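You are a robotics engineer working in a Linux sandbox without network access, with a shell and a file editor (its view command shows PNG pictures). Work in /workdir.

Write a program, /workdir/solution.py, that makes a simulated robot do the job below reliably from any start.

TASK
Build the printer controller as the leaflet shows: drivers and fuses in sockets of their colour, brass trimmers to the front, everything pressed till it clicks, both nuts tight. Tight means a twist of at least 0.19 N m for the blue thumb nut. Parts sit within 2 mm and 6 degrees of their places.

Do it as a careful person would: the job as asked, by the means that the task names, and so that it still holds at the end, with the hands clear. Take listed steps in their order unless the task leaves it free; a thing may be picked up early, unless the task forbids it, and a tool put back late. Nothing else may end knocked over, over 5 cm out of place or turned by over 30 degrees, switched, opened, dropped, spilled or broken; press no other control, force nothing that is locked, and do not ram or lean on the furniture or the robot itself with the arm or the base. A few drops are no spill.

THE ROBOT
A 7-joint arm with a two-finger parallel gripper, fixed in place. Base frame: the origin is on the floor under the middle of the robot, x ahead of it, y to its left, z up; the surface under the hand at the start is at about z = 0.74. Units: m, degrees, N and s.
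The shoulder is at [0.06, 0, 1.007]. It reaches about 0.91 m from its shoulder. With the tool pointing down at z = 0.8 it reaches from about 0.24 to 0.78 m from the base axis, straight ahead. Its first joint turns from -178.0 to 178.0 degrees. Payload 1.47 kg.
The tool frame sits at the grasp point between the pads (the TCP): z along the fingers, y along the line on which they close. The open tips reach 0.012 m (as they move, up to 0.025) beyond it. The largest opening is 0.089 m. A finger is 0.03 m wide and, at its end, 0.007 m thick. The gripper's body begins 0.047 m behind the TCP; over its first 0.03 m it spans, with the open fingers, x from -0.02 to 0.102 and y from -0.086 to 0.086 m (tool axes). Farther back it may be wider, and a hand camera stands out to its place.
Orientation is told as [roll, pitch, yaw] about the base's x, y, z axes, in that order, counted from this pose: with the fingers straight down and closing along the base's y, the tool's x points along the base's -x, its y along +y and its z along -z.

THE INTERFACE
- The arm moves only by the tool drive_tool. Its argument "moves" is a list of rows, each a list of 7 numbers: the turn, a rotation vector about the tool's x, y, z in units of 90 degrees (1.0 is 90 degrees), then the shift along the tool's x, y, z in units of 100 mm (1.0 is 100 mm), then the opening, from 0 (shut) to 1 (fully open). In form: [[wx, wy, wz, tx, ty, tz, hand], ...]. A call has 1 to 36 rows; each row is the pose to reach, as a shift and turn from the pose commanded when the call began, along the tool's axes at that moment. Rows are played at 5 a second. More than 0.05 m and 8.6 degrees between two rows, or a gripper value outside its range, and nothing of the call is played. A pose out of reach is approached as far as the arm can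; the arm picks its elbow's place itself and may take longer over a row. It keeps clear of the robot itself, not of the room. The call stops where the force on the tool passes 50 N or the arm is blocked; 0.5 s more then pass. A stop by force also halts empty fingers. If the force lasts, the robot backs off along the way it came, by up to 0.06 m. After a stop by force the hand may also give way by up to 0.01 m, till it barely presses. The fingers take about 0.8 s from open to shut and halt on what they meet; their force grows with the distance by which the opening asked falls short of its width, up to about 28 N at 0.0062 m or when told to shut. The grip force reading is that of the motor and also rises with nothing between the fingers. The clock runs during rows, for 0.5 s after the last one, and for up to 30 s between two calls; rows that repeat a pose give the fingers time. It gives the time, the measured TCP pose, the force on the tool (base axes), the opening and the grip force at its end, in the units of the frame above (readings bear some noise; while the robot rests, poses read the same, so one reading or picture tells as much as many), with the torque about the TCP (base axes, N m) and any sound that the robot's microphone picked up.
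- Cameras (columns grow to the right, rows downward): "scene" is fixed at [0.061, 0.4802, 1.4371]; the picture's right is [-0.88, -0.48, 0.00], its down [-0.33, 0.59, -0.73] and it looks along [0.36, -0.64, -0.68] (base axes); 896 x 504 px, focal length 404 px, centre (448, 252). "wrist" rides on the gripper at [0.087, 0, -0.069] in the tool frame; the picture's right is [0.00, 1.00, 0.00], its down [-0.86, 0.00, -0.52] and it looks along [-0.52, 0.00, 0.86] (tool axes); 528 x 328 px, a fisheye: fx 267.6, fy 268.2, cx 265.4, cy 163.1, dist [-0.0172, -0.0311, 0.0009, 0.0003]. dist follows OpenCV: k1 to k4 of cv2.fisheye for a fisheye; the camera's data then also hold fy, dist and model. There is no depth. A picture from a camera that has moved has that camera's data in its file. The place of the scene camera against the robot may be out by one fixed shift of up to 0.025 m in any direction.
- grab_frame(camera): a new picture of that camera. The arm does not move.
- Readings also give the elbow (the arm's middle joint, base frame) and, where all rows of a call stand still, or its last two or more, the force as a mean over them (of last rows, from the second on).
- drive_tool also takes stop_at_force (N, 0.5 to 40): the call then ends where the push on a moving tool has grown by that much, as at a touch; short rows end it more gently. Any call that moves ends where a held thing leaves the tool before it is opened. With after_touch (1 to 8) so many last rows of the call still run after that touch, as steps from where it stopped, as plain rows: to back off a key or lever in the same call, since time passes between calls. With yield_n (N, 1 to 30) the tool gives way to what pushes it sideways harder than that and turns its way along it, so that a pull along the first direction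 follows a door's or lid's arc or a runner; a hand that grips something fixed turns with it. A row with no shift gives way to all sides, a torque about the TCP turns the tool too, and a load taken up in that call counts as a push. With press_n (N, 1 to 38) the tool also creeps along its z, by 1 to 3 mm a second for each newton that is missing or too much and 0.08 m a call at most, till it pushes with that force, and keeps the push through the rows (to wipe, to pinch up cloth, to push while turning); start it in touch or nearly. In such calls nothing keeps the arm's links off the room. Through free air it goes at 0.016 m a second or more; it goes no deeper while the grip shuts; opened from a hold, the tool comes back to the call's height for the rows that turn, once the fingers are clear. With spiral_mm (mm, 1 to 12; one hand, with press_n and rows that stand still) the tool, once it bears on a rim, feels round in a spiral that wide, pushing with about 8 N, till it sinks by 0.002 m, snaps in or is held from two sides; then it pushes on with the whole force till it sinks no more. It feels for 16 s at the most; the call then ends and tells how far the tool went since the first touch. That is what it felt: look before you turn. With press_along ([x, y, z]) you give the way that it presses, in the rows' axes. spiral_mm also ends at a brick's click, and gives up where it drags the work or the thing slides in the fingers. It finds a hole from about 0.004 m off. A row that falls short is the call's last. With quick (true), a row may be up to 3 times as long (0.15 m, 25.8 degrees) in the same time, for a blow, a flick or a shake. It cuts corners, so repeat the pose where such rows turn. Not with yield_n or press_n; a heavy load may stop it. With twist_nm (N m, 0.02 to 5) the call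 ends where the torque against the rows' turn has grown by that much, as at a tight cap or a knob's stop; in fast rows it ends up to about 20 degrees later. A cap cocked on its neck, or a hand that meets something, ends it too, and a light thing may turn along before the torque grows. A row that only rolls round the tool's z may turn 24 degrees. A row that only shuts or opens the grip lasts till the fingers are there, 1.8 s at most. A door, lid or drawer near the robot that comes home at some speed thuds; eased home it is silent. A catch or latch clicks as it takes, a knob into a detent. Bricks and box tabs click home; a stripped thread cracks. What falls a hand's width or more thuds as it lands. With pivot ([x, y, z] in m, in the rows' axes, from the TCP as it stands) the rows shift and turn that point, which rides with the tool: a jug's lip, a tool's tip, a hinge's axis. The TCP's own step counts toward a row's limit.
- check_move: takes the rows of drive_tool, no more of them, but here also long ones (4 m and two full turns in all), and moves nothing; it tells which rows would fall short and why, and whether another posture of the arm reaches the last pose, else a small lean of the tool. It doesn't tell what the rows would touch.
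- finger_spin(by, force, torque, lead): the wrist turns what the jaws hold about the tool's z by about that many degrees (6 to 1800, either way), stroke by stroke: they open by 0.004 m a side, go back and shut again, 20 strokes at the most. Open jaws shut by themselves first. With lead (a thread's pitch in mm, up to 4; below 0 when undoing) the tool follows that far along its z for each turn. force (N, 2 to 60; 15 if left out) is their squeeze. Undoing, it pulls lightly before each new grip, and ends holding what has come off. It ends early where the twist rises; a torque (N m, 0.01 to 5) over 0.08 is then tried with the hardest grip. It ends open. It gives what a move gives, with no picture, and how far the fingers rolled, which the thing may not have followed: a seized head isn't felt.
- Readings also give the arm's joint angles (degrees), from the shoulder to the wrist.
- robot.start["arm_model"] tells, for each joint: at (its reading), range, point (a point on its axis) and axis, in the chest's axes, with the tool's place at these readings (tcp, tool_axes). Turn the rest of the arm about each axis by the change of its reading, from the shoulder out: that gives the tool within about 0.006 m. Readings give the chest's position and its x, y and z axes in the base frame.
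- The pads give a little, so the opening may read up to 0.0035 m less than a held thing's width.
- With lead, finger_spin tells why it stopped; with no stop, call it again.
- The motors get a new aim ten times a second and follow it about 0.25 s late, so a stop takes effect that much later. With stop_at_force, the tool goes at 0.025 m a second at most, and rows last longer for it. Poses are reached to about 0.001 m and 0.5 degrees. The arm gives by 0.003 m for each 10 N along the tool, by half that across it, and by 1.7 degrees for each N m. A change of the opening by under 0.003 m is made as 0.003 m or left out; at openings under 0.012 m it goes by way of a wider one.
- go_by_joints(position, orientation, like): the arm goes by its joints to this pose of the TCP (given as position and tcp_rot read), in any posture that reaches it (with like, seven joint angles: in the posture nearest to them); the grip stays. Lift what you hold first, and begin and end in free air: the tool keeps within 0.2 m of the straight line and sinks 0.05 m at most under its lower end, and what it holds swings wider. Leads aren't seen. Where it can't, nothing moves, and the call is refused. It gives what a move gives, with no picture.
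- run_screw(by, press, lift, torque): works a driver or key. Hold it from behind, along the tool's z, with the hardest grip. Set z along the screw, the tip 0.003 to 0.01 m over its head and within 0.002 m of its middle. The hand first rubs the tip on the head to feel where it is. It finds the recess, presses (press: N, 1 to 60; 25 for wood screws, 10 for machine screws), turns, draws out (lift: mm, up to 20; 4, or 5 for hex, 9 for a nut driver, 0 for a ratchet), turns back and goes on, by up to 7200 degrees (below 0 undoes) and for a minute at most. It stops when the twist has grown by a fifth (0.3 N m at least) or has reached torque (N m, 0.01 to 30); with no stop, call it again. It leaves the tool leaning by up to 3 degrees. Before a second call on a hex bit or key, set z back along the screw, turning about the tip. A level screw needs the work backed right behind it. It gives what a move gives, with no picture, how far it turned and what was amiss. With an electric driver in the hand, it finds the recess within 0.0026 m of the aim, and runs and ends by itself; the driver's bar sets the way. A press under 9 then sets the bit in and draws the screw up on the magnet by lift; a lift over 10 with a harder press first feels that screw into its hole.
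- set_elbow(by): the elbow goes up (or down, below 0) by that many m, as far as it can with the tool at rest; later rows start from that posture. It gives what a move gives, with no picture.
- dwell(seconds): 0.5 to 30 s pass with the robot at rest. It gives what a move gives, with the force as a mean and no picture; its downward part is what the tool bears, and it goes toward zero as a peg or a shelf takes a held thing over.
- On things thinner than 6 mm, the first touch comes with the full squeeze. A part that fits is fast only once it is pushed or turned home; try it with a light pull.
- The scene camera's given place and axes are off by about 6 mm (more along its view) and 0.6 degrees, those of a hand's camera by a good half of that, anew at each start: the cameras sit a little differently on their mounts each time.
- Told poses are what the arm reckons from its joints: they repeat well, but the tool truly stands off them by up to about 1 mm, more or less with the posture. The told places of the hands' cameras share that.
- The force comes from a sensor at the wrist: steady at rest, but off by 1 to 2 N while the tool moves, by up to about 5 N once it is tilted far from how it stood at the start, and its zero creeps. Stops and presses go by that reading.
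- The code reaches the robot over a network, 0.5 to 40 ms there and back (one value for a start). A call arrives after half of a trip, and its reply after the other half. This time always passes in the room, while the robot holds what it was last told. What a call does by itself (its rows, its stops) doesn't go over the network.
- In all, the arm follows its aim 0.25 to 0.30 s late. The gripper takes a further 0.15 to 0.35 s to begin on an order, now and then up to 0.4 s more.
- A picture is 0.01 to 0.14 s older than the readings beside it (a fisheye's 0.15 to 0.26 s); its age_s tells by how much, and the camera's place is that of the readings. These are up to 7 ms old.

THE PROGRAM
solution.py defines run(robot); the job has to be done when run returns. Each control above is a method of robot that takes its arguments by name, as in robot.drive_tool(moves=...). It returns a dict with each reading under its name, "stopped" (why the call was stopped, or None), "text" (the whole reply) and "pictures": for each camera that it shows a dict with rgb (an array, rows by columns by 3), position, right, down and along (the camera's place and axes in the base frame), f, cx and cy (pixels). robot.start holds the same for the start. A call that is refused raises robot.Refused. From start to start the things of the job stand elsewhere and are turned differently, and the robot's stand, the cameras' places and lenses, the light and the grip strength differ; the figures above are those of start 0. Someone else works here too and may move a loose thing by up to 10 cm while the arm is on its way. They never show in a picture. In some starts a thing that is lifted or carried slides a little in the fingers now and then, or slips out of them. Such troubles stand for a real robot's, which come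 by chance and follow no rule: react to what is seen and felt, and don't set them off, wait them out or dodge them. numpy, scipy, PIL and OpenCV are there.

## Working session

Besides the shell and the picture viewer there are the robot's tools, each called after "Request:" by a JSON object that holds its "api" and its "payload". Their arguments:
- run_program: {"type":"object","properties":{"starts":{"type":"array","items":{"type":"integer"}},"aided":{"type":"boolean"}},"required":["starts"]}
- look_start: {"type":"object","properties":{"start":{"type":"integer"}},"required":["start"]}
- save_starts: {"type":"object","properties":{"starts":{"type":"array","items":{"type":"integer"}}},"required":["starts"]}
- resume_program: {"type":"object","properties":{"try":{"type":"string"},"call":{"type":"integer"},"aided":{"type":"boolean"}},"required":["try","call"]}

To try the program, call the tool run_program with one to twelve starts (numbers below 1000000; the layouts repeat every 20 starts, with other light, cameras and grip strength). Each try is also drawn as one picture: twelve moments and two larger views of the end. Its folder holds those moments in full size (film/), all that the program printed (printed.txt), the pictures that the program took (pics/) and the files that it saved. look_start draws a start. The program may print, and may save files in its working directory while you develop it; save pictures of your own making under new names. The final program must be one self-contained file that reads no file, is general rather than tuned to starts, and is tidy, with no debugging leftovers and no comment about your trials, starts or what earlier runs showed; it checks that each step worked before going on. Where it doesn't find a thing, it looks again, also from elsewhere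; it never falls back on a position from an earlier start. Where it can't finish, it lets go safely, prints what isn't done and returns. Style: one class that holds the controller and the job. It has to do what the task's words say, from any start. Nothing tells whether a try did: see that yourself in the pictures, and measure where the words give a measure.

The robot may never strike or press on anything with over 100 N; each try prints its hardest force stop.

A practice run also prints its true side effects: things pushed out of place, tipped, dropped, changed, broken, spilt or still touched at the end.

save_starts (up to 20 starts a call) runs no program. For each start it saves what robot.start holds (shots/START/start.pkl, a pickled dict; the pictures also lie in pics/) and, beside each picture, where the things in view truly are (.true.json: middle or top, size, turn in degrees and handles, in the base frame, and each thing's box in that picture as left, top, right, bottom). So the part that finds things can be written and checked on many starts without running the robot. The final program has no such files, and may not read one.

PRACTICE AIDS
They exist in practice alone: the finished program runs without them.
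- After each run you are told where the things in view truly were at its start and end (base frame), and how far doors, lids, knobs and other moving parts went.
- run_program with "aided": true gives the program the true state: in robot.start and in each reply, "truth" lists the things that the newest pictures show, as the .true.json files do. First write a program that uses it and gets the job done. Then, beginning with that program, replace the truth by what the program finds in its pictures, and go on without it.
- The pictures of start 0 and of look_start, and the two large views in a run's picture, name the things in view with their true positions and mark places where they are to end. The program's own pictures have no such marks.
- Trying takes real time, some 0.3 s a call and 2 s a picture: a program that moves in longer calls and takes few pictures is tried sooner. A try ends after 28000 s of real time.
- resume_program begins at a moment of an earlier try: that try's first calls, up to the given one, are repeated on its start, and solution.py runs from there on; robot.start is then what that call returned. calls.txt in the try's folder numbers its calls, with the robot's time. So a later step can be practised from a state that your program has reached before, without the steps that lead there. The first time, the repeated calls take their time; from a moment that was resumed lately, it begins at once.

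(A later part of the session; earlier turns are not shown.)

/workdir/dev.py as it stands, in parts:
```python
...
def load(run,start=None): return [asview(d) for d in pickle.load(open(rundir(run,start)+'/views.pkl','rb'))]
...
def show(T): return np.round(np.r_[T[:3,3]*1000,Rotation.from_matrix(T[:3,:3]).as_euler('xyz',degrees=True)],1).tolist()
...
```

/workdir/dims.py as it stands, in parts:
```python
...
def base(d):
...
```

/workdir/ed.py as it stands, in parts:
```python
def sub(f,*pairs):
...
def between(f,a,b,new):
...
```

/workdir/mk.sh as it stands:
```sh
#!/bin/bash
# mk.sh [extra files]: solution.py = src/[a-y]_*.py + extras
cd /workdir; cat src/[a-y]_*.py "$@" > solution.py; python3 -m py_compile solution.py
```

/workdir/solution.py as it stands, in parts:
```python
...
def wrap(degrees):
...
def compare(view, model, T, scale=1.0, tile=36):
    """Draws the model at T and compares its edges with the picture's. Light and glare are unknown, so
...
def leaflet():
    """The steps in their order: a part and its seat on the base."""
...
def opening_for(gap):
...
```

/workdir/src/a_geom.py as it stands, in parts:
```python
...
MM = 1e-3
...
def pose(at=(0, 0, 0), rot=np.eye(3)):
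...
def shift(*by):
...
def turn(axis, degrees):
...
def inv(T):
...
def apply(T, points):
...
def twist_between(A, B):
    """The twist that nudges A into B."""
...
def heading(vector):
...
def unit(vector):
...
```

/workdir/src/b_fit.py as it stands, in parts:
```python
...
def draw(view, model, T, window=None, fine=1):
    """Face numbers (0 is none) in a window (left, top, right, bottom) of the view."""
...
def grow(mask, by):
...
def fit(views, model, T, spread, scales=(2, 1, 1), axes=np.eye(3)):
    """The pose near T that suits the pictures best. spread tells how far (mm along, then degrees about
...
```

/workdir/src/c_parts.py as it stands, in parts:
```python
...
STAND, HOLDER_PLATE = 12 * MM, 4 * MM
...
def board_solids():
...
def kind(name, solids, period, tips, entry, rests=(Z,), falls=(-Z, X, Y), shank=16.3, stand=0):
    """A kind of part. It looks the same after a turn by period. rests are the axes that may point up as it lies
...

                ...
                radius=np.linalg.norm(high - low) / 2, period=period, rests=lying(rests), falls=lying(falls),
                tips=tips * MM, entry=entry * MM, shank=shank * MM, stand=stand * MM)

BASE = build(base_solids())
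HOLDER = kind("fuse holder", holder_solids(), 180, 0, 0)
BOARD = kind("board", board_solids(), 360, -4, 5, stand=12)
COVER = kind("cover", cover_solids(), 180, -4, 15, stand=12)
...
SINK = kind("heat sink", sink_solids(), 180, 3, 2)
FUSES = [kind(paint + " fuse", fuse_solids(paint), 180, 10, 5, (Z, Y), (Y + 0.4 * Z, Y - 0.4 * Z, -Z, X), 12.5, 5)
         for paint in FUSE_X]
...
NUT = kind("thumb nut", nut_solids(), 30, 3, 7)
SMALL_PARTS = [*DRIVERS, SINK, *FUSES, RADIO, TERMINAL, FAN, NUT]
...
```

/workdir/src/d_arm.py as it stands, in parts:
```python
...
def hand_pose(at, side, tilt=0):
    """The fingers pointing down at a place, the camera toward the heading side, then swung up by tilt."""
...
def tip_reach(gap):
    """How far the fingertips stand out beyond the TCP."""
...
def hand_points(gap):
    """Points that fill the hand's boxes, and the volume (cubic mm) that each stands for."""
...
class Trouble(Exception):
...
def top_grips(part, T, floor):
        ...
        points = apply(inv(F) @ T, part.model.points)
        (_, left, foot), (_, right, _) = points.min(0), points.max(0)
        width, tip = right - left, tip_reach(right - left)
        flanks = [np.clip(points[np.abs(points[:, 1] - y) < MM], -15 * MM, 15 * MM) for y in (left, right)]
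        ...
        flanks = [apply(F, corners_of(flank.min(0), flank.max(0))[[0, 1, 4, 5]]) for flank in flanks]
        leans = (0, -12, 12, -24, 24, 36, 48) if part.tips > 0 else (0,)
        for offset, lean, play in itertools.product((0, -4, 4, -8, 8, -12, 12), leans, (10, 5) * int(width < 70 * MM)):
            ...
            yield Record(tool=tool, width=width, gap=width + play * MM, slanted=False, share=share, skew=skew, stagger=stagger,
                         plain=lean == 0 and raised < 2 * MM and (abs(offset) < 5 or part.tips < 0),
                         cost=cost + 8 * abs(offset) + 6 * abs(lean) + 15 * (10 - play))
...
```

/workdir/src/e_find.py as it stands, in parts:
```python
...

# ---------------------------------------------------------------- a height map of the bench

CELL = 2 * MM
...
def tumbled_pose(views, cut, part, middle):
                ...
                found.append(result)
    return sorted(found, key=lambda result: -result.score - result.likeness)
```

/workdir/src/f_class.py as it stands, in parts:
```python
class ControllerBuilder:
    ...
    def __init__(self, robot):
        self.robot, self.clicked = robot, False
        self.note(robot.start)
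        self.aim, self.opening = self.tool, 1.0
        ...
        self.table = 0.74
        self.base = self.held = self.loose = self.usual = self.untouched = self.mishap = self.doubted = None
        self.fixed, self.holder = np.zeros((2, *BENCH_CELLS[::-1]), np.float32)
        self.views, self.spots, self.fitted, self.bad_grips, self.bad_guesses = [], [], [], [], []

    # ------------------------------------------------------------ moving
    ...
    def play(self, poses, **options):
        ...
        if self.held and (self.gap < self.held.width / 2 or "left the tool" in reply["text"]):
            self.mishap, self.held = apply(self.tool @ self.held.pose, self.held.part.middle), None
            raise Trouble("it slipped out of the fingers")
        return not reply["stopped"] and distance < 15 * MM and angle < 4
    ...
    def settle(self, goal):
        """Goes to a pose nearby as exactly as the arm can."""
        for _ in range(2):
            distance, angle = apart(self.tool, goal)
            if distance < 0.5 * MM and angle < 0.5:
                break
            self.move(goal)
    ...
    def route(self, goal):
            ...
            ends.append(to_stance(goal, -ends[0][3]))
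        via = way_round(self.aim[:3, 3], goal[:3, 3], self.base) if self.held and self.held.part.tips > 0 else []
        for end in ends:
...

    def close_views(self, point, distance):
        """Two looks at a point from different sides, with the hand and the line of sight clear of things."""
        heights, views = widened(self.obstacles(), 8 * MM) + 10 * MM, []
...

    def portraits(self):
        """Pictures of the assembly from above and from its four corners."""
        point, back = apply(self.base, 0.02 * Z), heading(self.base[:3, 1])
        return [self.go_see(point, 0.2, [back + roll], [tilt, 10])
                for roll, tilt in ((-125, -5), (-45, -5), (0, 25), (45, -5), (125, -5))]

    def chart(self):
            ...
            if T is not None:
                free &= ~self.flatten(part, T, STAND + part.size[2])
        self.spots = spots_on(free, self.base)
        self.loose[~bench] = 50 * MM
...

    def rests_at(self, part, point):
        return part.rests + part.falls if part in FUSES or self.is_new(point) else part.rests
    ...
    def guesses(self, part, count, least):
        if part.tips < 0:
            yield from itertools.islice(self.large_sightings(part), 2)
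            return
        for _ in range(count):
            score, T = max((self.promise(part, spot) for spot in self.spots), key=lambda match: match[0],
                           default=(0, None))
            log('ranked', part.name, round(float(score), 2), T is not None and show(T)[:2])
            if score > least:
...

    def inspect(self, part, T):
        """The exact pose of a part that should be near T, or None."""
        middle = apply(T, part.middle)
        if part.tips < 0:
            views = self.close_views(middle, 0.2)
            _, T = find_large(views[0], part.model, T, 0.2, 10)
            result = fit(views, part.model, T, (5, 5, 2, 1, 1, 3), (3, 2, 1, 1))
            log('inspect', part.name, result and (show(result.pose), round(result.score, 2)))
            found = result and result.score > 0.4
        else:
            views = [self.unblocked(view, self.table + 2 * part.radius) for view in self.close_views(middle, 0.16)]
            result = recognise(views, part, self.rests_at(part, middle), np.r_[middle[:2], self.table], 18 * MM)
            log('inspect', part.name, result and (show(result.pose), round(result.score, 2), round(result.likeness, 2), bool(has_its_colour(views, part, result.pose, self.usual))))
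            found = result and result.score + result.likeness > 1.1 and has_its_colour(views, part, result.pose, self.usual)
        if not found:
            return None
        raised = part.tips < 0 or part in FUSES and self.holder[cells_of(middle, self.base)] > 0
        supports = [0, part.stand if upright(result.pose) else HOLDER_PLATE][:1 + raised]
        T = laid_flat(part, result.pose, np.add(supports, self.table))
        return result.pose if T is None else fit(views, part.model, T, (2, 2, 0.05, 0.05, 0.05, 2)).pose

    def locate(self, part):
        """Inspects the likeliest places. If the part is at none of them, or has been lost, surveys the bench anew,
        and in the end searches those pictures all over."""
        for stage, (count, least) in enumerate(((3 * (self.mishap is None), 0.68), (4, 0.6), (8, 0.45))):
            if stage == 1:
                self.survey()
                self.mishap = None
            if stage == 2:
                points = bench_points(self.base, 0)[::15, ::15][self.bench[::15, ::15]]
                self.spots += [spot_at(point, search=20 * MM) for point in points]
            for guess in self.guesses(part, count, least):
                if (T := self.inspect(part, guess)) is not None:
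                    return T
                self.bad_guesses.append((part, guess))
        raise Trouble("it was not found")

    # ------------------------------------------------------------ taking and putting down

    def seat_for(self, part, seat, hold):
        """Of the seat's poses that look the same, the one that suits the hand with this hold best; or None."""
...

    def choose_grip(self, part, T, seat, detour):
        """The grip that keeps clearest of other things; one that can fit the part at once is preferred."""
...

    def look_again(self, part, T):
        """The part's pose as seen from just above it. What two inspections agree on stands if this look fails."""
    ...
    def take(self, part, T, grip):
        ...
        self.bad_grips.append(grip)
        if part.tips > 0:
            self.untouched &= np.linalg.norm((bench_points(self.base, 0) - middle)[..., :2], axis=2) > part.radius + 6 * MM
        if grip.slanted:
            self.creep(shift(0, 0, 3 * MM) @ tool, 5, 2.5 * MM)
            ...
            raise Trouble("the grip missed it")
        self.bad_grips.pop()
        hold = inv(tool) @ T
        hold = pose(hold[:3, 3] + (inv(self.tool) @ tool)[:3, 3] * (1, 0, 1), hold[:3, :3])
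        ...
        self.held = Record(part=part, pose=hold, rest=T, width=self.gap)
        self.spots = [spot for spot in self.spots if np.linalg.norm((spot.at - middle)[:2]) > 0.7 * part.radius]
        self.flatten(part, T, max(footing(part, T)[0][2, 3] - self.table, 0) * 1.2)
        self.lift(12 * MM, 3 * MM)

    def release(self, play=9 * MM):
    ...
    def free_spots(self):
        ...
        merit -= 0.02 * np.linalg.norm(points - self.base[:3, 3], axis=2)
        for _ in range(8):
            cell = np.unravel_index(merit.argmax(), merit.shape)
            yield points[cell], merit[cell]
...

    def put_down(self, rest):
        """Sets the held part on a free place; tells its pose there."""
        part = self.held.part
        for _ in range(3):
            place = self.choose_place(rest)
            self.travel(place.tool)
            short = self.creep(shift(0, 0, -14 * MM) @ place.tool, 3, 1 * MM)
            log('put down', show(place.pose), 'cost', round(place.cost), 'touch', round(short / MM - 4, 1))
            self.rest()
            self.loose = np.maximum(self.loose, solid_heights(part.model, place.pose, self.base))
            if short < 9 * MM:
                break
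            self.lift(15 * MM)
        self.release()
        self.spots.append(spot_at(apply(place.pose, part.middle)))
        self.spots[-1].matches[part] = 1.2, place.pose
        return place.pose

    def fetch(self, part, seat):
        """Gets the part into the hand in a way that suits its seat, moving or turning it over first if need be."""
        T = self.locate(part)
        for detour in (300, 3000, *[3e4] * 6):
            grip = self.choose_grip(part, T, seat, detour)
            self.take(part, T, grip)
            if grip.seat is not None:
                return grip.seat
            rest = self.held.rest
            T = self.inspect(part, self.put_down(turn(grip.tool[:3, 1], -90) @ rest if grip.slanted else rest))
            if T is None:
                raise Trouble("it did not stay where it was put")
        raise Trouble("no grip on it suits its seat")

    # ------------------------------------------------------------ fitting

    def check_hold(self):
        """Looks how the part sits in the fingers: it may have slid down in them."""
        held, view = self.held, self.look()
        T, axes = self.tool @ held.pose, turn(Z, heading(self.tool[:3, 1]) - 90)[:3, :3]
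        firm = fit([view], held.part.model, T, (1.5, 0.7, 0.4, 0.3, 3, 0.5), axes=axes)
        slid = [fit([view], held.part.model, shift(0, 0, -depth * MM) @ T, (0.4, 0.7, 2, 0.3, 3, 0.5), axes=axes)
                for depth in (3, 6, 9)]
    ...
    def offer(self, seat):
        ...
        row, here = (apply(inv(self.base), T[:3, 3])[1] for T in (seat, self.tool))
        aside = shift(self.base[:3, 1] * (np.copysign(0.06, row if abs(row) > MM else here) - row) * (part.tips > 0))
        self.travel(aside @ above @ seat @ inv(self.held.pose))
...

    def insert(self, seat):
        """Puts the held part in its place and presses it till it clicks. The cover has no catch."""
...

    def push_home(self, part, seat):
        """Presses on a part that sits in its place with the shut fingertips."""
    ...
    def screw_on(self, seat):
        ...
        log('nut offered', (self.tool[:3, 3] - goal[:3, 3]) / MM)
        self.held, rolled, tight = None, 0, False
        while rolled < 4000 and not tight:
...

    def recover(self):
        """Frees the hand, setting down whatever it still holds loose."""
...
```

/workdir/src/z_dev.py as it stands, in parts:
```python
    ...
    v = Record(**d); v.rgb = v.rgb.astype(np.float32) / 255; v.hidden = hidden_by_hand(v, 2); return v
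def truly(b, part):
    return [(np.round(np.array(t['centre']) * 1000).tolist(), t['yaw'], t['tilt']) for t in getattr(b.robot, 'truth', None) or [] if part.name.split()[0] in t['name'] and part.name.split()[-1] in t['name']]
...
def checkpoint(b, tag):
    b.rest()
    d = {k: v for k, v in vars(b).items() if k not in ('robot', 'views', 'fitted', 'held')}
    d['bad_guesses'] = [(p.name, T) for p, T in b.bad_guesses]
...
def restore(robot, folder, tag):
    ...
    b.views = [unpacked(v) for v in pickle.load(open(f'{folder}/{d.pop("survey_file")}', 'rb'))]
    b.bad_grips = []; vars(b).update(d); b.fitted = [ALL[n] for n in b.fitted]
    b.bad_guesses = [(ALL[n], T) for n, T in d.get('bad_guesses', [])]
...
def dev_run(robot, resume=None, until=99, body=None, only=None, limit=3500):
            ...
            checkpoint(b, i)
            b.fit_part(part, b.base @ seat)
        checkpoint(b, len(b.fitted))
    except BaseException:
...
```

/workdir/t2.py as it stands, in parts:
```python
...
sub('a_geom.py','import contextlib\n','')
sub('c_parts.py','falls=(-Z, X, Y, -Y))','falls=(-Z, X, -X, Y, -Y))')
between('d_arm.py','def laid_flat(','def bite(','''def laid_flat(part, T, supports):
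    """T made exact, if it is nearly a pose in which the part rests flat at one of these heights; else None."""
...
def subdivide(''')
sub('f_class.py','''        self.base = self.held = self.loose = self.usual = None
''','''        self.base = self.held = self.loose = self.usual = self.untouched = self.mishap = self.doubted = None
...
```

View /workdir/v/a.png

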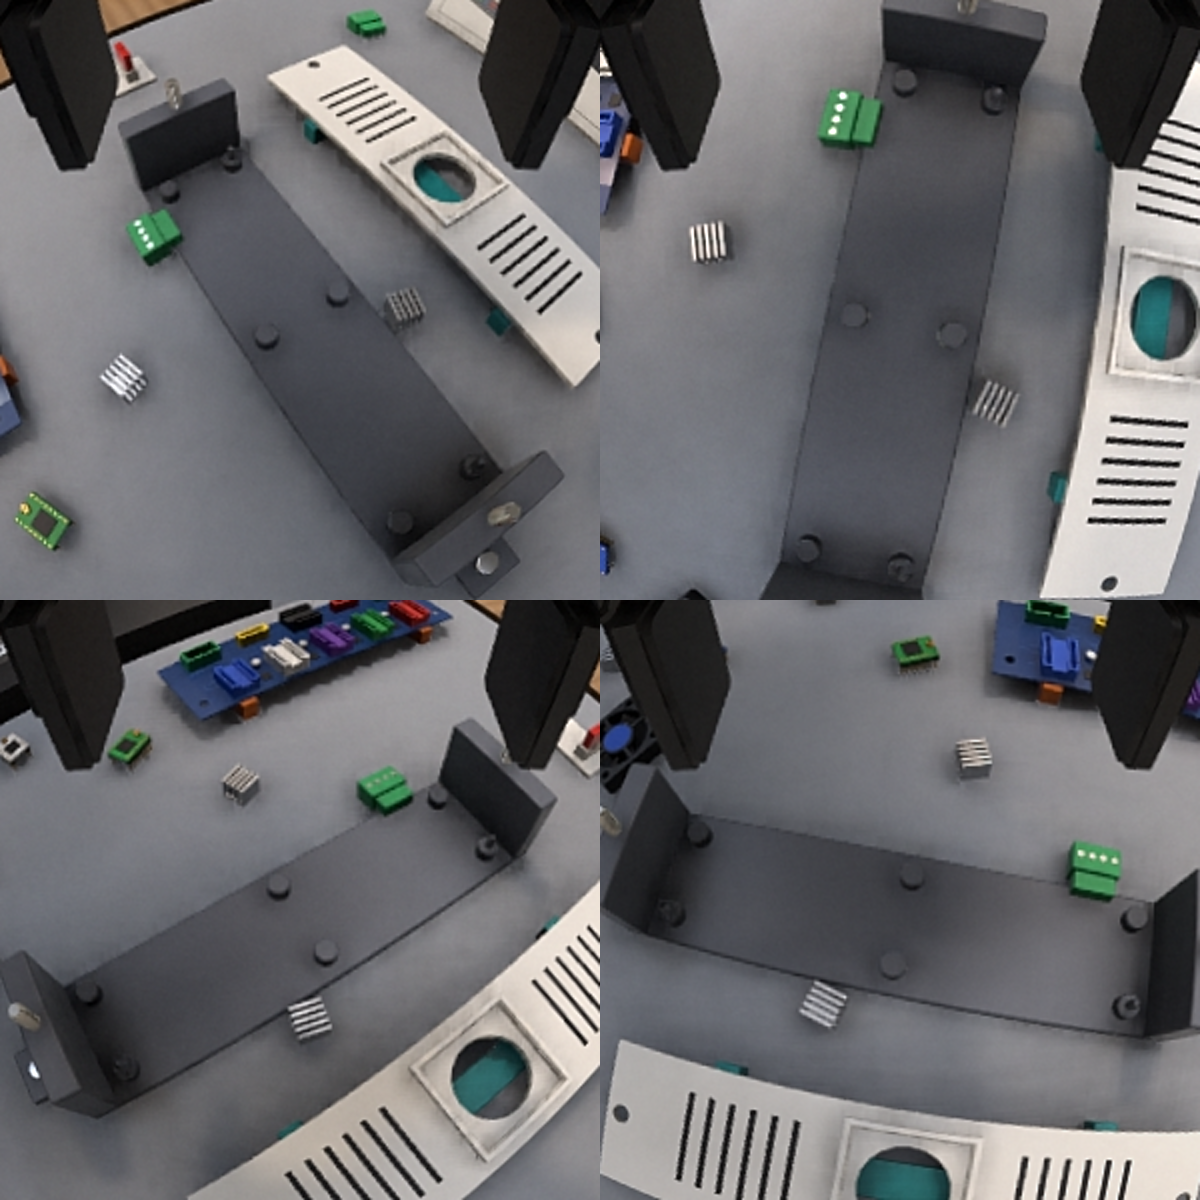

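```bash
cd /workdir; cp -r src src_bak1; cat ed.py; cat > e1.py <<'EOF'
from ed import *
import re
# ---- parts: a 'large' flag, the board is taken by its sockets
sub('c_parts.py', '''                tips=tips * MM, entry=entry * MM, shank=shank * MM, stand=stand * MM)''',
'''                tips=tips * MM, entry=entry * MM, shank=shank * MM, stand=stand * MM, large=high[0] - low[0] > 0.1)''',
'BOARD = kind("board", board_solids(), 360, -4, 5, stand=12)', 'BOARD = kind("board", board_solids(), 360, 2.6, 5, stand=12)')
sub('d_arm.py', '''        (_, left, foot), (_, right, _) = points.min(0), points.max(0)
''', '''        foot = points[:, 2].min()
        if part is BOARD:
            points = points[points[:, 2] > foot + part.tips]
        left, right = points[:, 1].min(), points[:, 1].max()
''',
'leans = (0, -12, 12, -24, 24, 36, 48) if part.tips > 0 else (0,)', 'leans = (0,) if part.large else (0, -12, 12, -24, 24, 36, 48)',
'plain=lean == 0 and raised < 2 * MM and (abs(offset) < 5 or part.tips < 0),', 'plain=part.large or lean == 0 and raised < 2 * MM and abs(offset) < 5,')
s = open('src/d_arm.py').read()
s += '''

def shoves(part, T, floor):
    """Ways to push a part along with the shut fingertips, as low as floor lets them pass."""
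    points, middle = apply(T, part.model.points), apply(T, part.middle)
    foot, top = points[:, 2].min(), points[:, 2].max()
    for angle, (side, lead, offset), length in itertools.product(
            range(0, 360, 15), ((90, 7, 0), (90, 7, -10), (90, 7, 10), (0, 15, 0)), (0.025, 0.045)):
        ahead, across = turn(Z, angle)[:3, :2].T
        behind = np.max((middle - points) @ ahead) + (lead + 2) * MM
        start = np.r_[middle[:2], foot + tip_reach(0)] - behind * ahead + offset * MM * across
        way = np.outer(np.linspace(0, length, 12), ahead)[:, None]
        hand = apply(hand_pose(start, angle + side), hand_points(0)[0]) + way
        raised = max(np.max(floor(hand) - hand[..., 2]), 0) + MM
        blocked = np.mean(floor(points + way) > np.maximum(points[:, 2], foot + 2 * MM))
        if top - foot - raised > 2.5 * MM:
            for flip in (0, 180):
                yield Record(tool=hand_pose(start + raised * Z, angle + side + flip), by=length * ahead,
                             cost=2e4 * blocked + 500 * raised / (top - foot) + 15 * abs(offset) + 10 * lead)


def sits_in(part, T, seat):
    """Whether a part at T has entered its seat."""
    twists = [twist_between(seat @ turn(Z, yaw), T) for yaw in range(0, 360, part.period)]
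    return any(np.hypot(*twist[:2]) < 2 * MM and twist[2] < 3 * MM and np.linalg.norm(twist[3:]) < 0.1 for twist in twists)
'''
open('src/d_arm.py', 'w').write(s)

f = open('src/f_class.py').read()
f = f.replace('self.held and self.held.part.tips > 0', 'self.held and not self.held.part.large').replace('part.tips < 0', 'part.large').replace('(part.tips > 0)', '(not part.large)').replace('if part.tips > 0:', 'if not part.large:')
open('src/f_class.py', 'w').write(f)

sub('f_class.py',
'''        self.robot, self.clicked = robot, False
''', '''        self.robot, self.clicked, self.lost = robot, False, False
''',
'''        self.base = self.held = self.loose = self.usual = self.untouched = self.mishap = self.doubted = None
''', '''        self.base = self.bench = self.loose = self.usual = self.untouched = self.held = self.doubted = None
''',
'''        self.views, self.spots, self.fitted, self.bad_grips, self.bad_guesses = [], [], [], [], []
''', '''        self.views, self.portraits, self.spots, self.fitted = [], [], [], []
        self.bad_guesses, self.bad_grips, self.places = [], [], []
''',
'''            self.mishap, self.held = apply(self.tool @ self.held.pose, self.held.part.middle), None
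''', '''            self.lost, self.held = True, None
''',
'''    def close_views(self, point, distance):
        """Two looks at a point from different sides,''', '''    def close_views(self, point, distance, count=2):
        """Looks at a point from different sides,''',
'''        for _ in range(2):
            self.mend_posture()
            options = []
''', '''        for _ in range(count):
            self.mend_posture()
            options = []
''',
'''    def portraits(self):
        """Pictures of the assembly from above and from its four corners."""
        point, back = apply(self.base, 0.02 * Z), heading(self.base[:3, 1])
        return [self.go_see(point, 0.2, [back + roll], [tilt, 10])
                for roll, tilt in ((-125, -5), (-45, -5), (0, 25), (45, -5), (125, -5))]
''', '''    def portray(self):
        """Keeps pictures of the assembly from all round, against which a part dropped on it will show."""
        point, back = apply(self.base, 0.02 * Z), heading(self.base[:3, 1])
        self.portraits = [self.go_see(point, 0.2, [back + roll], [tilt, 10])
                          for roll, tilt in ((-125, -5), (-45, -5), (0, 25), (45, -5), (125, -5))]
''',
'''                free &= ~self.flatten(part, T, STAND + part.size[2])
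''', '''                free &= ~self.flatten(part, T, 0)
                self.loose = np.maximum(self.loose, widened(solid_heights(part.model, T, self.base), 4 * MM))
''',
'''    def rests_at(self, part, point):''', '''    def disturb(self, part, point):
        self.untouched &= np.linalg.norm((bench_points(self.base, 0) - point)[..., :2], axis=2) > part.radius + 6 * MM

    def on_assembly(self, point):
        return self.fixed[cells_of(point, self.base)] > 6 * MM

    def rests_at(self, part, point):''')

between('f_class.py', '    def inspect(self, part, T):', '    # ------------------------------------------------------------ taking and putting down',
'''    def inspect(self, part, T):
        """The exact pose of a part that should be near T, or None."""
        middle = apply(T, part.middle)
        if part.large:
            views = self.close_views(middle, 0.2, 2 + self.lost)
            _, T = find_large(views[0], part.model, T, 0.2, 10)
            result = fit(views, part.model, T, (5, 5, 2, 1, 1, 3), (3, 2, 1, 1))
            log('inspect', part.name, result and (show(result.pose), round(result.score, 2)))
            found = result and result.score > 0.4
        else:
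            views = self.close_views(middle, 0.16, 4 if self.is_new(middle) and (self.lost or part is SINK) else 2)
            views = [self.unblocked(view, self.table + 2 * part.radius) for view in views]
            result = recognise(views, part, self.rests_at(part, middle), np.r_[middle[:2], self.table], 18 * MM)
            log('inspect', part.name, result and (show(result.pose), round(result.score, 2), round(result.likeness, 2), bool(has_its_colour(views, part, result.pose, self.usual))))
            found = (result and result.score + result.likeness > 1.1 and not self.on_assembly(apply(result.pose, part.middle))
                     and has_its_colour(views, part, result.pose, self.usual))
        if not found:
            return None
        raised = part.large or part in FUSES and self.holder[cells_of(middle, self.base)] > 0
        supports = [0, part.stand if upright(result.pose) else HOLDER_PLATE][:1 + raised]
        T = laid_flat(part, result.pose, np.add(supports, self.table))
        return result.pose if T is None else fit(views, part.model, T, (2, 2, 0.05, 0.05, 0.05, 2)).pose

    def find_stray(self, part):
        """The pose of a lost part on the assembly or beside it, found by what has changed there; or None."""
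        views, changes, self.opening = [], [], 1.0
        for earlier in self.portraits:
            self.mend_posture()
            self.travel(earlier.tool)
            views.append(view := self.look())
            changes.append(Record(**{**vars(view), "hidden": view.hidden | earlier.hidden}))
            changes[-1].changed = changed(view, earlier, self.table + 18 * MM) & ~bare_table(view, self.usual)
        point, share = stray_point(changes, self.base, part.radius)
        point[2] = max(point[2], self.table + 7 * MM)
        log('stray', part.name, apply(inv(self.base), point) / MM, round(share, 2))
        if share < 0.15:
            return None
        if not self.on_assembly(point):
            self.disturb(part, point)
            if (T := self.inspect(part, shift(point - part.middle))) is not None:
                return T
        result = tumbled_pose(views, [cut_out(view, self.usual) for view in changes], part, point)
        log('tumbled', result and (show(inv(self.base) @ result.pose), round(result.score, 2), round(result.likeness, 2), bool(has_its_colour(views, part, result.pose, self.usual))))
        if result and (result.score + result.likeness > 0.8 or share > 0.55 and self.on_assembly(point)):
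            self.doubted = result.pose
            return result.pose
        return None

    def locate(self, part):
        """Inspects the likeliest places. If the part is at none of them, or has been lost, surveys the bench anew,
        and in the end searches those pictures all over. None if it is not found."""
        if self.lost and self.portraits and not part.large and (T := self.find_stray(part)) is not None:
            return T
        for stage, (count, least) in enumerate(((3 * (not self.lost), 0.68), (4, 0.6), (8, 0.45))):
            if stage == 1:
                self.survey()
            if stage == 2:
                points = bench_points(self.base, 0)[::15, ::15][self.bench[::15, ::15]]
                self.spots += [spot_at(point, search=20 * MM) for point in points if not self.on_assembly(point)]
            for guess in self.guesses(part, count, least):
                if (T := self.inspect(part, guess)) is not None:
                    self.lost &= part.large
                    return T
                self.bad_guesses.append((part, guess))
        self.lost = True
        return None

''')

between('f_class.py', '    def choose_grip(self, part, T, seat, detour):', '    def look_again(self, part, T):',
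'''    def floor(self, points):
        """The height of the table, or of the fixed things on it, under points."""
        return self.table + np.maximum(self.fixed, self.holder)[cells_of(points, self.base)]

    def others(self, part, T):
        """The map of everything but a part."""
        own = widened(solid_heights(part.model, T, self.base), 4 * MM) > 0
        return np.maximum.reduce([self.loose * ~own, self.fixed, self.holder])

    def choose_grip(self, part, T, seat, detour=0):
        """The grip that keeps clearest of other things. One that cannot fit the part at once costs the detour."""
        known, heights, grips = np.maximum(self.fixed, self.holder), self.others(part, T), []
        flat = np.abs(T[2, :3]).max() > 0.995 and footing(part, T)[0][2, 3] < self.table + 2 * MM
        ready = seat is not None and (part.large or not self.on_assembly(apply(T, part.middle)))
        for grip in [*top_grips(part, T, self.floor), *(slanted_grips(part, T) if flat else ())]:
            across = abs(grip.tool[:3, 1] @ T[:3, 0]) > 0.7
            direct = part in FUSES and across if grip.slanted else grip.plain and upright(T)
            grip.seat = self.seat_for(part, seat, inv(grip.tool) @ T) if direct and ready else None
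            grip.cost += self.overlap(grip.tool, grip.gap, heights) * (5 if grip.slanted else 1)
            grip.cost += 10 * self.overlap(grip.tool, grip.gap + 4 * MM, known)
            grip.cost += sum(2000 for bad in self.bad_grips if same_grip(bad, grip))
            grip.risk = grip.cost
            if grip.seat is None and not grip.slanted:
                grip.cost += 3e4 if part in FUSES and upright(T) else detour
            if part in FUSES and across == upright(T):
                grip.cost += 700
            grips.append(grip)
        grip = self.best_in_reach(grips)
        log('grip', part.name, show(inv(T) @ grip.tool), 'cost', round(grip.cost), round(grip.risk), 'w', round(grip.width / MM, 1), 'gap', round(grip.gap / MM, 1), 'share', round(getattr(grip, 'share', 0), 2), 'skew', getattr(grip, 'skew', 0), round(getattr(grip, 'stagger', 0) / MM), 'slanted' * grip.slanted, 'direct' * (grip.seat is not None))
        return grip

    def shove(self, part, T):
        """Pushes a part that lies too cramped to be gripped toward free room, if there is a way."""
        heights, middle, options = self.others(part, T), apply(T, part.middle), list(shoves(part, T, self.floor))
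        room = cv2.distanceTransform(np.uint8(heights == 0), cv2.DIST_L2, 5) * CELL
        for option in options:
            option.cost += sum(self.overlap(shift(share * option.by) @ option.tool, 0, heights) for share in (0, 0.5, 1))
            option.cost += 4e4 * max(0.025 - room[cells_of(middle + 0.9 * option.by, self.base)], 0)
            option.cost += sum(1500 for place in self.places if np.linalg.norm(place - option.tool[:3, 3]) < 8 * MM)
        options = [option for option in options if option.cost < 6000]
        log('shoves', len(options))
        if not options:
            return
        shove, self.opening = self.best_in_reach(options), 0
        log('shove', show(inv(self.base) @ shove.tool), self.base[:3, :3].T @ shove.by / MM, round(shove.cost))
        above = shift(0, 0, 2 * part.radius + 5 * MM) @ shove.tool
        self.places.append(shove.tool[:3, 3])
        self.mend_posture()
        self.travel(above)
        self.rest()
        self.settle(above)
        self.lost, self.bad_grips = True, []
        if self.creep(shove.tool, 4, 2 * MM) < 2 * MM:
            self.creep(shift(shove.by) @ shove.tool, 6, 3 * MM)
            log('shoved', self.base[:3, :3].T @ (self.tool[:3, 3] - shove.tool[:3, 3]) / MM)
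            self.move(shift(-3 * MM * unit(shove.by)) @ self.aim)
            self.disturb(part, middle + shove.by)
        raise Trouble("it had to be pushed into the open")

''')
sub('f_class.py',
'''            self.untouched &= np.linalg.norm((bench_points(self.base, 0) - middle)[..., :2], axis=2) > part.radius + 6 * MM
''', '''            self.disturb(part, middle)
''',
'''        self.bad_grips.pop()
''', '',
'''        self.spots = [spot for spot in self.spots if np.linalg.norm((spot.at - middle)[:2]) > 0.7 * part.radius]
        self.flatten(part, T, max(footing(part, T)[0][2, 3] - self.table, 0) * 1.2)
        self.lift(12 * MM, 3 * MM)
''', '''        raised = shift(0, 0, 12 * MM) @ self.aim
        if all(self.creep(raised, 6, 3 * MM) < -4 * MM for _ in range(2)):
            self.held = None
            raise Trouble("it is caught")
        self.spots = [spot for spot in self.spots if np.linalg.norm((spot.at - middle)[:2]) > 0.7 * min(part.size[1], part.radius)]
        self.flatten(part, T, max(footing(part, T)[0][2, 3] - self.table, 0) * 1.2)
        self.bad_grips = []
''',
'''        for _ in range(8):
            cell = np.unravel_index(merit''', '''        for place in self.places:
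            merit -= 0.03 * (np.linalg.norm(points - place, axis=2) < 0.03)
        for _ in range(16):
            cell = np.unravel_index(merit''')
between('f_class.py', '    def put_down(self, rest):', '    # ------------------------------------------------------------ fitting',
'''    def put_down(self, rest):
        """Sets the held part on a free place, a large one back where it was; tells its pose there."""
        part = self.held.part
        for last in (False, False, True):
            back = Record(pose=rest, tool=shift(0, 0, 10 * MM) @ rest @ inv(self.held.pose))
            place = back if part.large else self.choose_place(rest)
            self.travel(place.tool)
            short = self.creep(shift(0, 0, -14 * MM) @ place.tool, 3, 1 * MM)
            log('put down', show(place.pose), 'cost', round(getattr(place, 'cost', 0)), 'touch', round(short / MM - 4, 1))
            self.rest()
            self.places.append(place.pose[:3, 3])
            self.loose = np.maximum(self.loose, solid_heights(part.model, place.pose, self.base))
            if short < 9 * MM or last or part.large:
                break
            self.lift(15 * MM)
        self.release()
        self.lost &= part.large
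        self.spots.append(spot_at(apply(place.pose, part.middle)))
        self.spots[-1].matches[part] = 1.2, place.pose
        return place.pose

    def fetch(self, part, T, seat):
        """Gets the part into the hand in a way that suits its seat, moving or turning it over first if need be."""
        for detour in (300, 3000, *[3e4] * 6):
            grip = self.choose_grip(part, T, seat, detour)
            in_holder = upright(T) and self.holder[cells_of(T[:3, 3], self.base)] > 0
            if not part.large and not in_holder and (len(self.bad_grips) > 1 or grip.risk > 4000):
                self.shove(part, T)
            if grip.risk > 1e5:
                raise Trouble("there is no room to grip it")
            self.take(part, T, grip)
            if grip.seat is not None:
                return grip.seat
            rest = self.held.rest
            T = self.inspect(part, self.put_down(turn(grip.tool[:3, 1], -90) @ rest if grip.slanted else rest))
            if T is None:
                raise Trouble("it did not stay where it was put")
        raise Trouble("no grip on it suits its seat")

    def clear_base(self):
        """Sets aside the small parts that lie where the board is to go."""
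        seat = widened(solid_heights(BOARD.model, self.base, self.base), 2 * MM)
        for spot in [spot for spot in self.spots if widened(seat, 16 * MM)[cells_of(spot.at, self.base)]] * 2:
            part = max(SMALL_PARTS, key=lambda part: self.promise(part, spot)[0])
            score, T = self.promise(part, spot)
            log('by the base', part.name, round(score, 2), show(inv(self.base) @ T))
            if score > 0.6 and not self.is_new(spot.at) and seat[cells_of(apply(T, part.model.points), self.base)].any():
                try:
                    if (T := self.inspect(part, T)) is not None:
                        self.take(part, T, self.choose_grip(part, T, None))
                        self.put_down(self.held.rest)
                except (Trouble, self.robot.Refused) as trouble:
                    self.recover(part, trouble)

''')
between('f_class.py', '    def insert(self, seat):', '    def push_home(self, part, seat):',
'''    def peck(self, goal):
        """Tries for a fuse's slot by straight pushes round its seat: rubbed along, it would turn in the fingers."""
        for offset in ((0, -1), (0, 1), (-1, 0), (1, 0), (-1, -1), (1, 1), (1, -1), (-1, 1), (0, -2), (0, 2), (0, 0)):
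            rim = self.tool[2, 3]
            self.press(13)
            log('pecked', self.base[:3, :3].T @ (self.tool[:3, 3] - goal[:3, 3]) / MM, round((rim - self.tool[2, 3]) / MM, 1))
            if self.clicked or self.tool[2, 3] < rim - 1.5 * MM:
                return
            beside = shift(self.base[:3, :2] @ offset * 1.4 * MM) @ goal
            above = shift(0, 0, rim + 4 * MM - goal[2, 3]) @ beside
            self.press(2)
            self.move(above, 3 * MM)
            self.rest()
            self.settle(above)
            self.feel(beside)
            self.press(7)

    def insert(self, seat):
        """Puts the held part in its place and presses it till it clicks. The cover has no catch."""
        part, self.clicked = self.held.part, False
        goal = self.offer(seat)
        touch = self.tool[2, 3]
        log('touched', seat[:3, :3].T @ (self.tool[:3, 3] - goal[:3, 3]) / MM, 'seat yaw in tool', round(heading(self.held.pose[:3, 0])))

        def stands_out(by):
            return not self.clicked and self.tool[2, 3] > goal[2, 3] + by * MM

        self.press(7)
        log('offered', seat[:3, :3].T @ (self.tool[:3, 3] - goal[:3, 3]) / MM)
        if stands_out(3) and part in FUSES:
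            self.peck(goal)
        elif stands_out(3) and part is not SINK:
            self.press(13)
            log('pushed13', seat[:3, :3].T @ (self.tool[:3, 3] - goal[:3, 3]) / MM)
            if stands_out(3.3):
                self.press(10, spiral_mm=3)
                log('spiralled', seat[:3, :3].T @ (self.tool[:3, 3] - goal[:3, 3]) / MM)
        for force in (16, 26):
            if stands_out(-1.5) and part is not COVER:
                self.press(force)
            if stands_out(3.3) and self.tool[2, 3] > touch - 3 * MM or part is COVER and stands_out(3.3):
                raise Trouble("it did not go into its place")
        log('pressed', seat[:3, :3].T @ (self.tool[:3, 3] - goal[:3, 3]) / MM, self.clicked)
        self.press(3)
        self.lost = True
        self.release()
        if not self.clicked and part is not COVER:
            self.push_home(part, seat)

''')
f = open('src/f_class.py').read()
f = f.replace("        self.held, rolled, tight = None, 0, False", "        self.held, self.lost, rolled, tight = None, True, 0, False")
f = f[:f.index('    def recover(self):')] + '''    def recover(self, part, trouble):
        """Frees the hand, setting down whatever it still holds loose."""
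        print(f"{part.name}: {trouble}")
        log('TROUBLE', part.name, trouble)
        self.rest()
        for _ in range(2):
            with contextlib.suppress(Trouble, self.robot.Refused):
                if self.held and not self.clicked:
                    self.lift(30 * MM)
                    self.put_down(self.held.rest)
                    return
        with contextlib.suppress(Trouble, self.robot.Refused):
            if self.held:
                self.creep(shift(0, 0, -0.25 * (not self.clicked)) @ self.aim, 3, 4 * MM)
                self.held, self.lost = None, True
            self.set_gap(self.gap + 6 * MM * (self.gap > MM))
            self.lift(30 * MM)

    def fit_part(self, part, seat):
        """Finds a part and fits it, anew after each mishap; tells whether it is in."""
        self.bad_grips, self.places, searches = [], [], 0
        for attempt in range(12):
            self.clicked = False
            try:
                T = self.locate(part)
                if T is None:
                    searches += 1
                    raise Trouble("it was not found")
                if part is not NUT and sits_in(part, T, seat) and attempt % 2:
                    if part is not COVER:
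                        self.push_home(part, seat)
                else:
                    (self.screw_on if part is NUT else self.insert)(self.fetch(part, T, seat))
                return True
            except (Trouble, self.robot.Refused) as trouble:
                self.recover(part, trouble)
            if self.clicked or searches > 2:
                break
        return self.clicked

    def note_fitted(self, part, seat):
        self.fitted.append(part)
        self.lost = False
        self.fixed = np.maximum(self.fixed, solid_heights(part.model, seat, self.base))
        for view in self.portraits:
            view.hidden |= grow(draw(view, part.model, seat) > 0, 3)
        if part.large or len(self.fitted) in (6, 11):
            self.portray()

    def prepare(self):
        self.base = self.calibrate(BASE, self.find_base())
        self.fixed = solid_heights(BASE, self.base, self.base)
        self.survey()
        self.clear_base()
'''
open('src/f_class.py', 'w').write(f)
sub('e_find.py', '    return sorted(found, key=lambda result: -result.score - result.likeness)', '    return max(found, key=lambda result: result.score + result.likeness, default=None)')
EOF
python3 e1.py; ./mk.sh
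```

```text
def sub(f,*pairs):
    f='/workdir/src/'+f; s=open(f).read()
    for a,b in zip(pairs[::2],pairs[1::2]):
        assert a in s,a
        s=s.replace(a,b)
    open(f,'w').write(s)
def between(f,a,b,new):
    f='/workdir/src/'+f; s=open(f).read(); i=s.index(a); j=s.index(b,i) if b else len(s)
    open(f,'w').write(s[:i]+new+s[j:])
```

```bash
cd /workdir; grep -n "def " src/f_class.py | awk '{print $3}' | cut -d'(' -f1 | tr '\n' ' '; grep -n "mishap\|tips [<>]" src/*.py x3.py | cut -c1-160
```

```text
__init__ note rows play rest follow move settle creep feel press lift set_gap obstacles overlap safe_heights route mend_posture travel best_in_reach look unblocked sight_pose go_see close_views find_base calibrate survey portray chart flatten large_sightings is_new disturb on_assembly rests_at promise guesses inspect find_stray locate seat_for floor others choose_grip shove look_again take release free_spots choose_place put_down fetch clear_base check_hold offer peck insert stands_out push_home screw_on recover fit_part note_fitted prepare src/c_parts.py:124:    ready, falls those that may after a mishap. The fingertips reach down to the height tips on it, or to shank
src/f_class.py:756:        """Finds a part and fits it, anew after each mishap; tells whether it is in."""
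src/z_dev.py:97:    for k, v in dict(mishap=None, doubted=None, untouched=b.loose > 0, bench=b.loose != 0.05).items(): vars(b).setdefault(k, v)
```

```bash
cd /workdir; cat > e1.py <<'EOF'
from ed import *
sub('f_class.py', '> 0.7 * min(part.size[1], part.radius)]', '> min(0.7 * part.radius, 0.02)]',
'''            _, T = find_large(views[0], part.model, T, 0.2, 10)
            result = fit(views, part.model, T, (5, 5, 2, 1, 1, 3), (3, 2, 1, 1))
''', '''            result = (recognise_fallen if self.lost else recognise_large)(views, part, T)
''')
sub('e_find.py', '''# ---------------------------------------------------------------- a height map of the bench
''', '''def recognise_large(views, part, T):
    """The fit of the board or cover as it lies level near T."""
    return fit(views, part.model, find_large(views[0], part.model, T, 0.2, 10)[1], (5, 5, 2, 1, 1, 3), (3, 2, 1, 1))


def recognise_fallen(views, part, T):
    """The fit of the board or cover as it lies near T at any height and slope."""
    starts = []
    for height in (-12, 0, 12, 24, 36):
        _, S = find_large(views[0], part.model, shift(0, 0, height * MM) @ T, 0.2, 15)
        for pitch, roll in itertools.product((0, -10, 10), (0, -18, 18)):
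            tilted = S @ turn(Y, pitch) @ turn(X, roll)
            starts.append((sum(result.gain for view in views if (result := compare(view, part.model, tilted, 4))), tilted))
    results = [fit(views, part.model, S, (10, 10, 10, 15, 15, 5), (5, 4, 3, 2, 1, 1))
               for _, S in sorted(starts, key=lambda start: -start[0])[:5]]
    return max(filter(None, results), key=lambda result: result.score, default=None)


# ---------------------------------------------------------------- a height map of the bench
''')
sub('z_dev.py', "not in ('robot', 'views', 'fitted', 'held')}", "not in ('robot', 'views', 'fitted', 'held', 'portraits')}\n    if b.portraits is not getattr(checkpoint, 'lastp', None):\n        checkpoint.lastp, checkpoint.pfile = b.portraits, f'portraits_{tag}.pkl'\n        pickle.dump([packed(v) for v in b.portraits], open(checkpoint.pfile, 'wb'))\n    d['portrait_file'], d['masks'] = checkpoint.pfile, [np.packbits(v.hidden) for v in b.portraits]",
"    b.bad_grips = []; vars(b).update(d)", "    b.portraits = [unpacked(v) for v in pickle.load(open(f'{folder}/{d.pop(\"portrait_file\")}', 'rb'))] if 'masks' in d else []\n    for v, m in zip(b.portraits, d.pop('masks', [])): v.hidden = np.unpackbits(m).reshape(v.hidden.shape) > 0\n    b.bad_grips = []; vars(b).update(d)",
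"dict(mishap=None, doubted=None,", "dict(lost=False, places=[], doubted=None,",
"            b.fit_part(part, b.base @ seat)\n", "            if not b.fit_part(part, b.base @ seat): log('FAILED', part.name); print('FAILED', part.name); return\n            b.note_fitted(part, b.base @ seat)\n",
"def truly(b, part):", '''_stray = ControllerBuilder.find_stray
def _logged_stray(self, part):
    r = _stray(self, part)
    near = sorted(truly(self, part), key=lambda t: np.linalg.norm(t[0] - self.base[:3, 3] / MM))
    log('  truth stray', [(apply(inv(self.base), np.array(t[0]) * MM) / MM, round(wrap(t[1] - heading(self.base[:3, 0]))), t[2]) for t in near if abs(apply(inv(self.base), np.array(t[0]) * MM)[1]) < 0.08], 'found', r is not None and apply(inv(self.base) @ r, part.middle) / MM)
    return r
ControllerBuilder.find_stray = _logged_stray
def truly(b, part):''')
EOF
python3 e1.py
cat > x3.py <<'EOF'
RNG = np.random.default_rng(int(time.time()))
DROP = Record(armed=0, where='table')
_play = ControllerBuilder.play
def _dropping_play(self, poses, **options):
    caller = [f.name for f in traceback.extract_stack()[-5:]]
    if DROP.armed and self.held and 'offer' in caller and not options:
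        xy = np.abs([apply(inv(self.base), T[:3, 3])[:2] for T in poses])
        over = (xy[:, 0] < 0.125) & (xy[:, 1] < (0.05 if DROP.where == 'table' else 0.035))
        ok = np.flatnonzero(~over if DROP.where == 'table' else over)
        if self.held.part.large: ok = np.arange(len(poses))
        if len(ok):
            DROP.armed -= 1
            k = int(RNG.choice(ok)); k = max(k - 1, 0)
            poses = (list(poses) + [poses[-1]] * 3)[:k + 3]
            rows = self.rows(poses)
            for r in rows[k:]: r[6] = opening_for(min(self.held.width + 9 * MM, 0.088))
            self.note(self.robot.drive_tool(moves=rows)); self.aim = self.tool
            at = apply(poses[min(k + 1, len(poses) - 1)] @ self.held.pose, self.held.part.middle)
            log('INJECTED drop', self.held.part.name, 'at', apply(inv(self.base), at) / MM)
            return _play(self, [self.aim] * 4)
    return _play(self, poses, **options)
ControllerBuilder.play = _dropping_play
def drop_run(robot, steps, where='table', only=None, resume=None, limit=3500):
    DROP.where = where
    def body(b):
        for i, (part, seat) in enumerate(leaflet()):
            if only and i not in only: continue
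            checkpoint(b, i)
            DROP.armed = list(steps).count(i)
            if b.fit_part(part, b.base @ seat): b.note_fitted(part, b.base @ seat)
            else:
                log('FAILED', part.name); print('FAILED', part.name)
                if part.large: return
                b.lost = False; b.portray()
        checkpoint(b, 20)
    dev_run(robot, body=body, limit=limit, resume=resume)
EOF
cat > x1.py <<'EOF'
def run(robot):
    drop_run(robot, [0, 0, 16, 16], only=[0, 16], limit=1100)
EOF
./mk.sh src/z_dev.py x3.py x1.py; python3 -m pyflakes solution.py 2>&1 | head
```

```text
python3.13: No module named pyflakes
```

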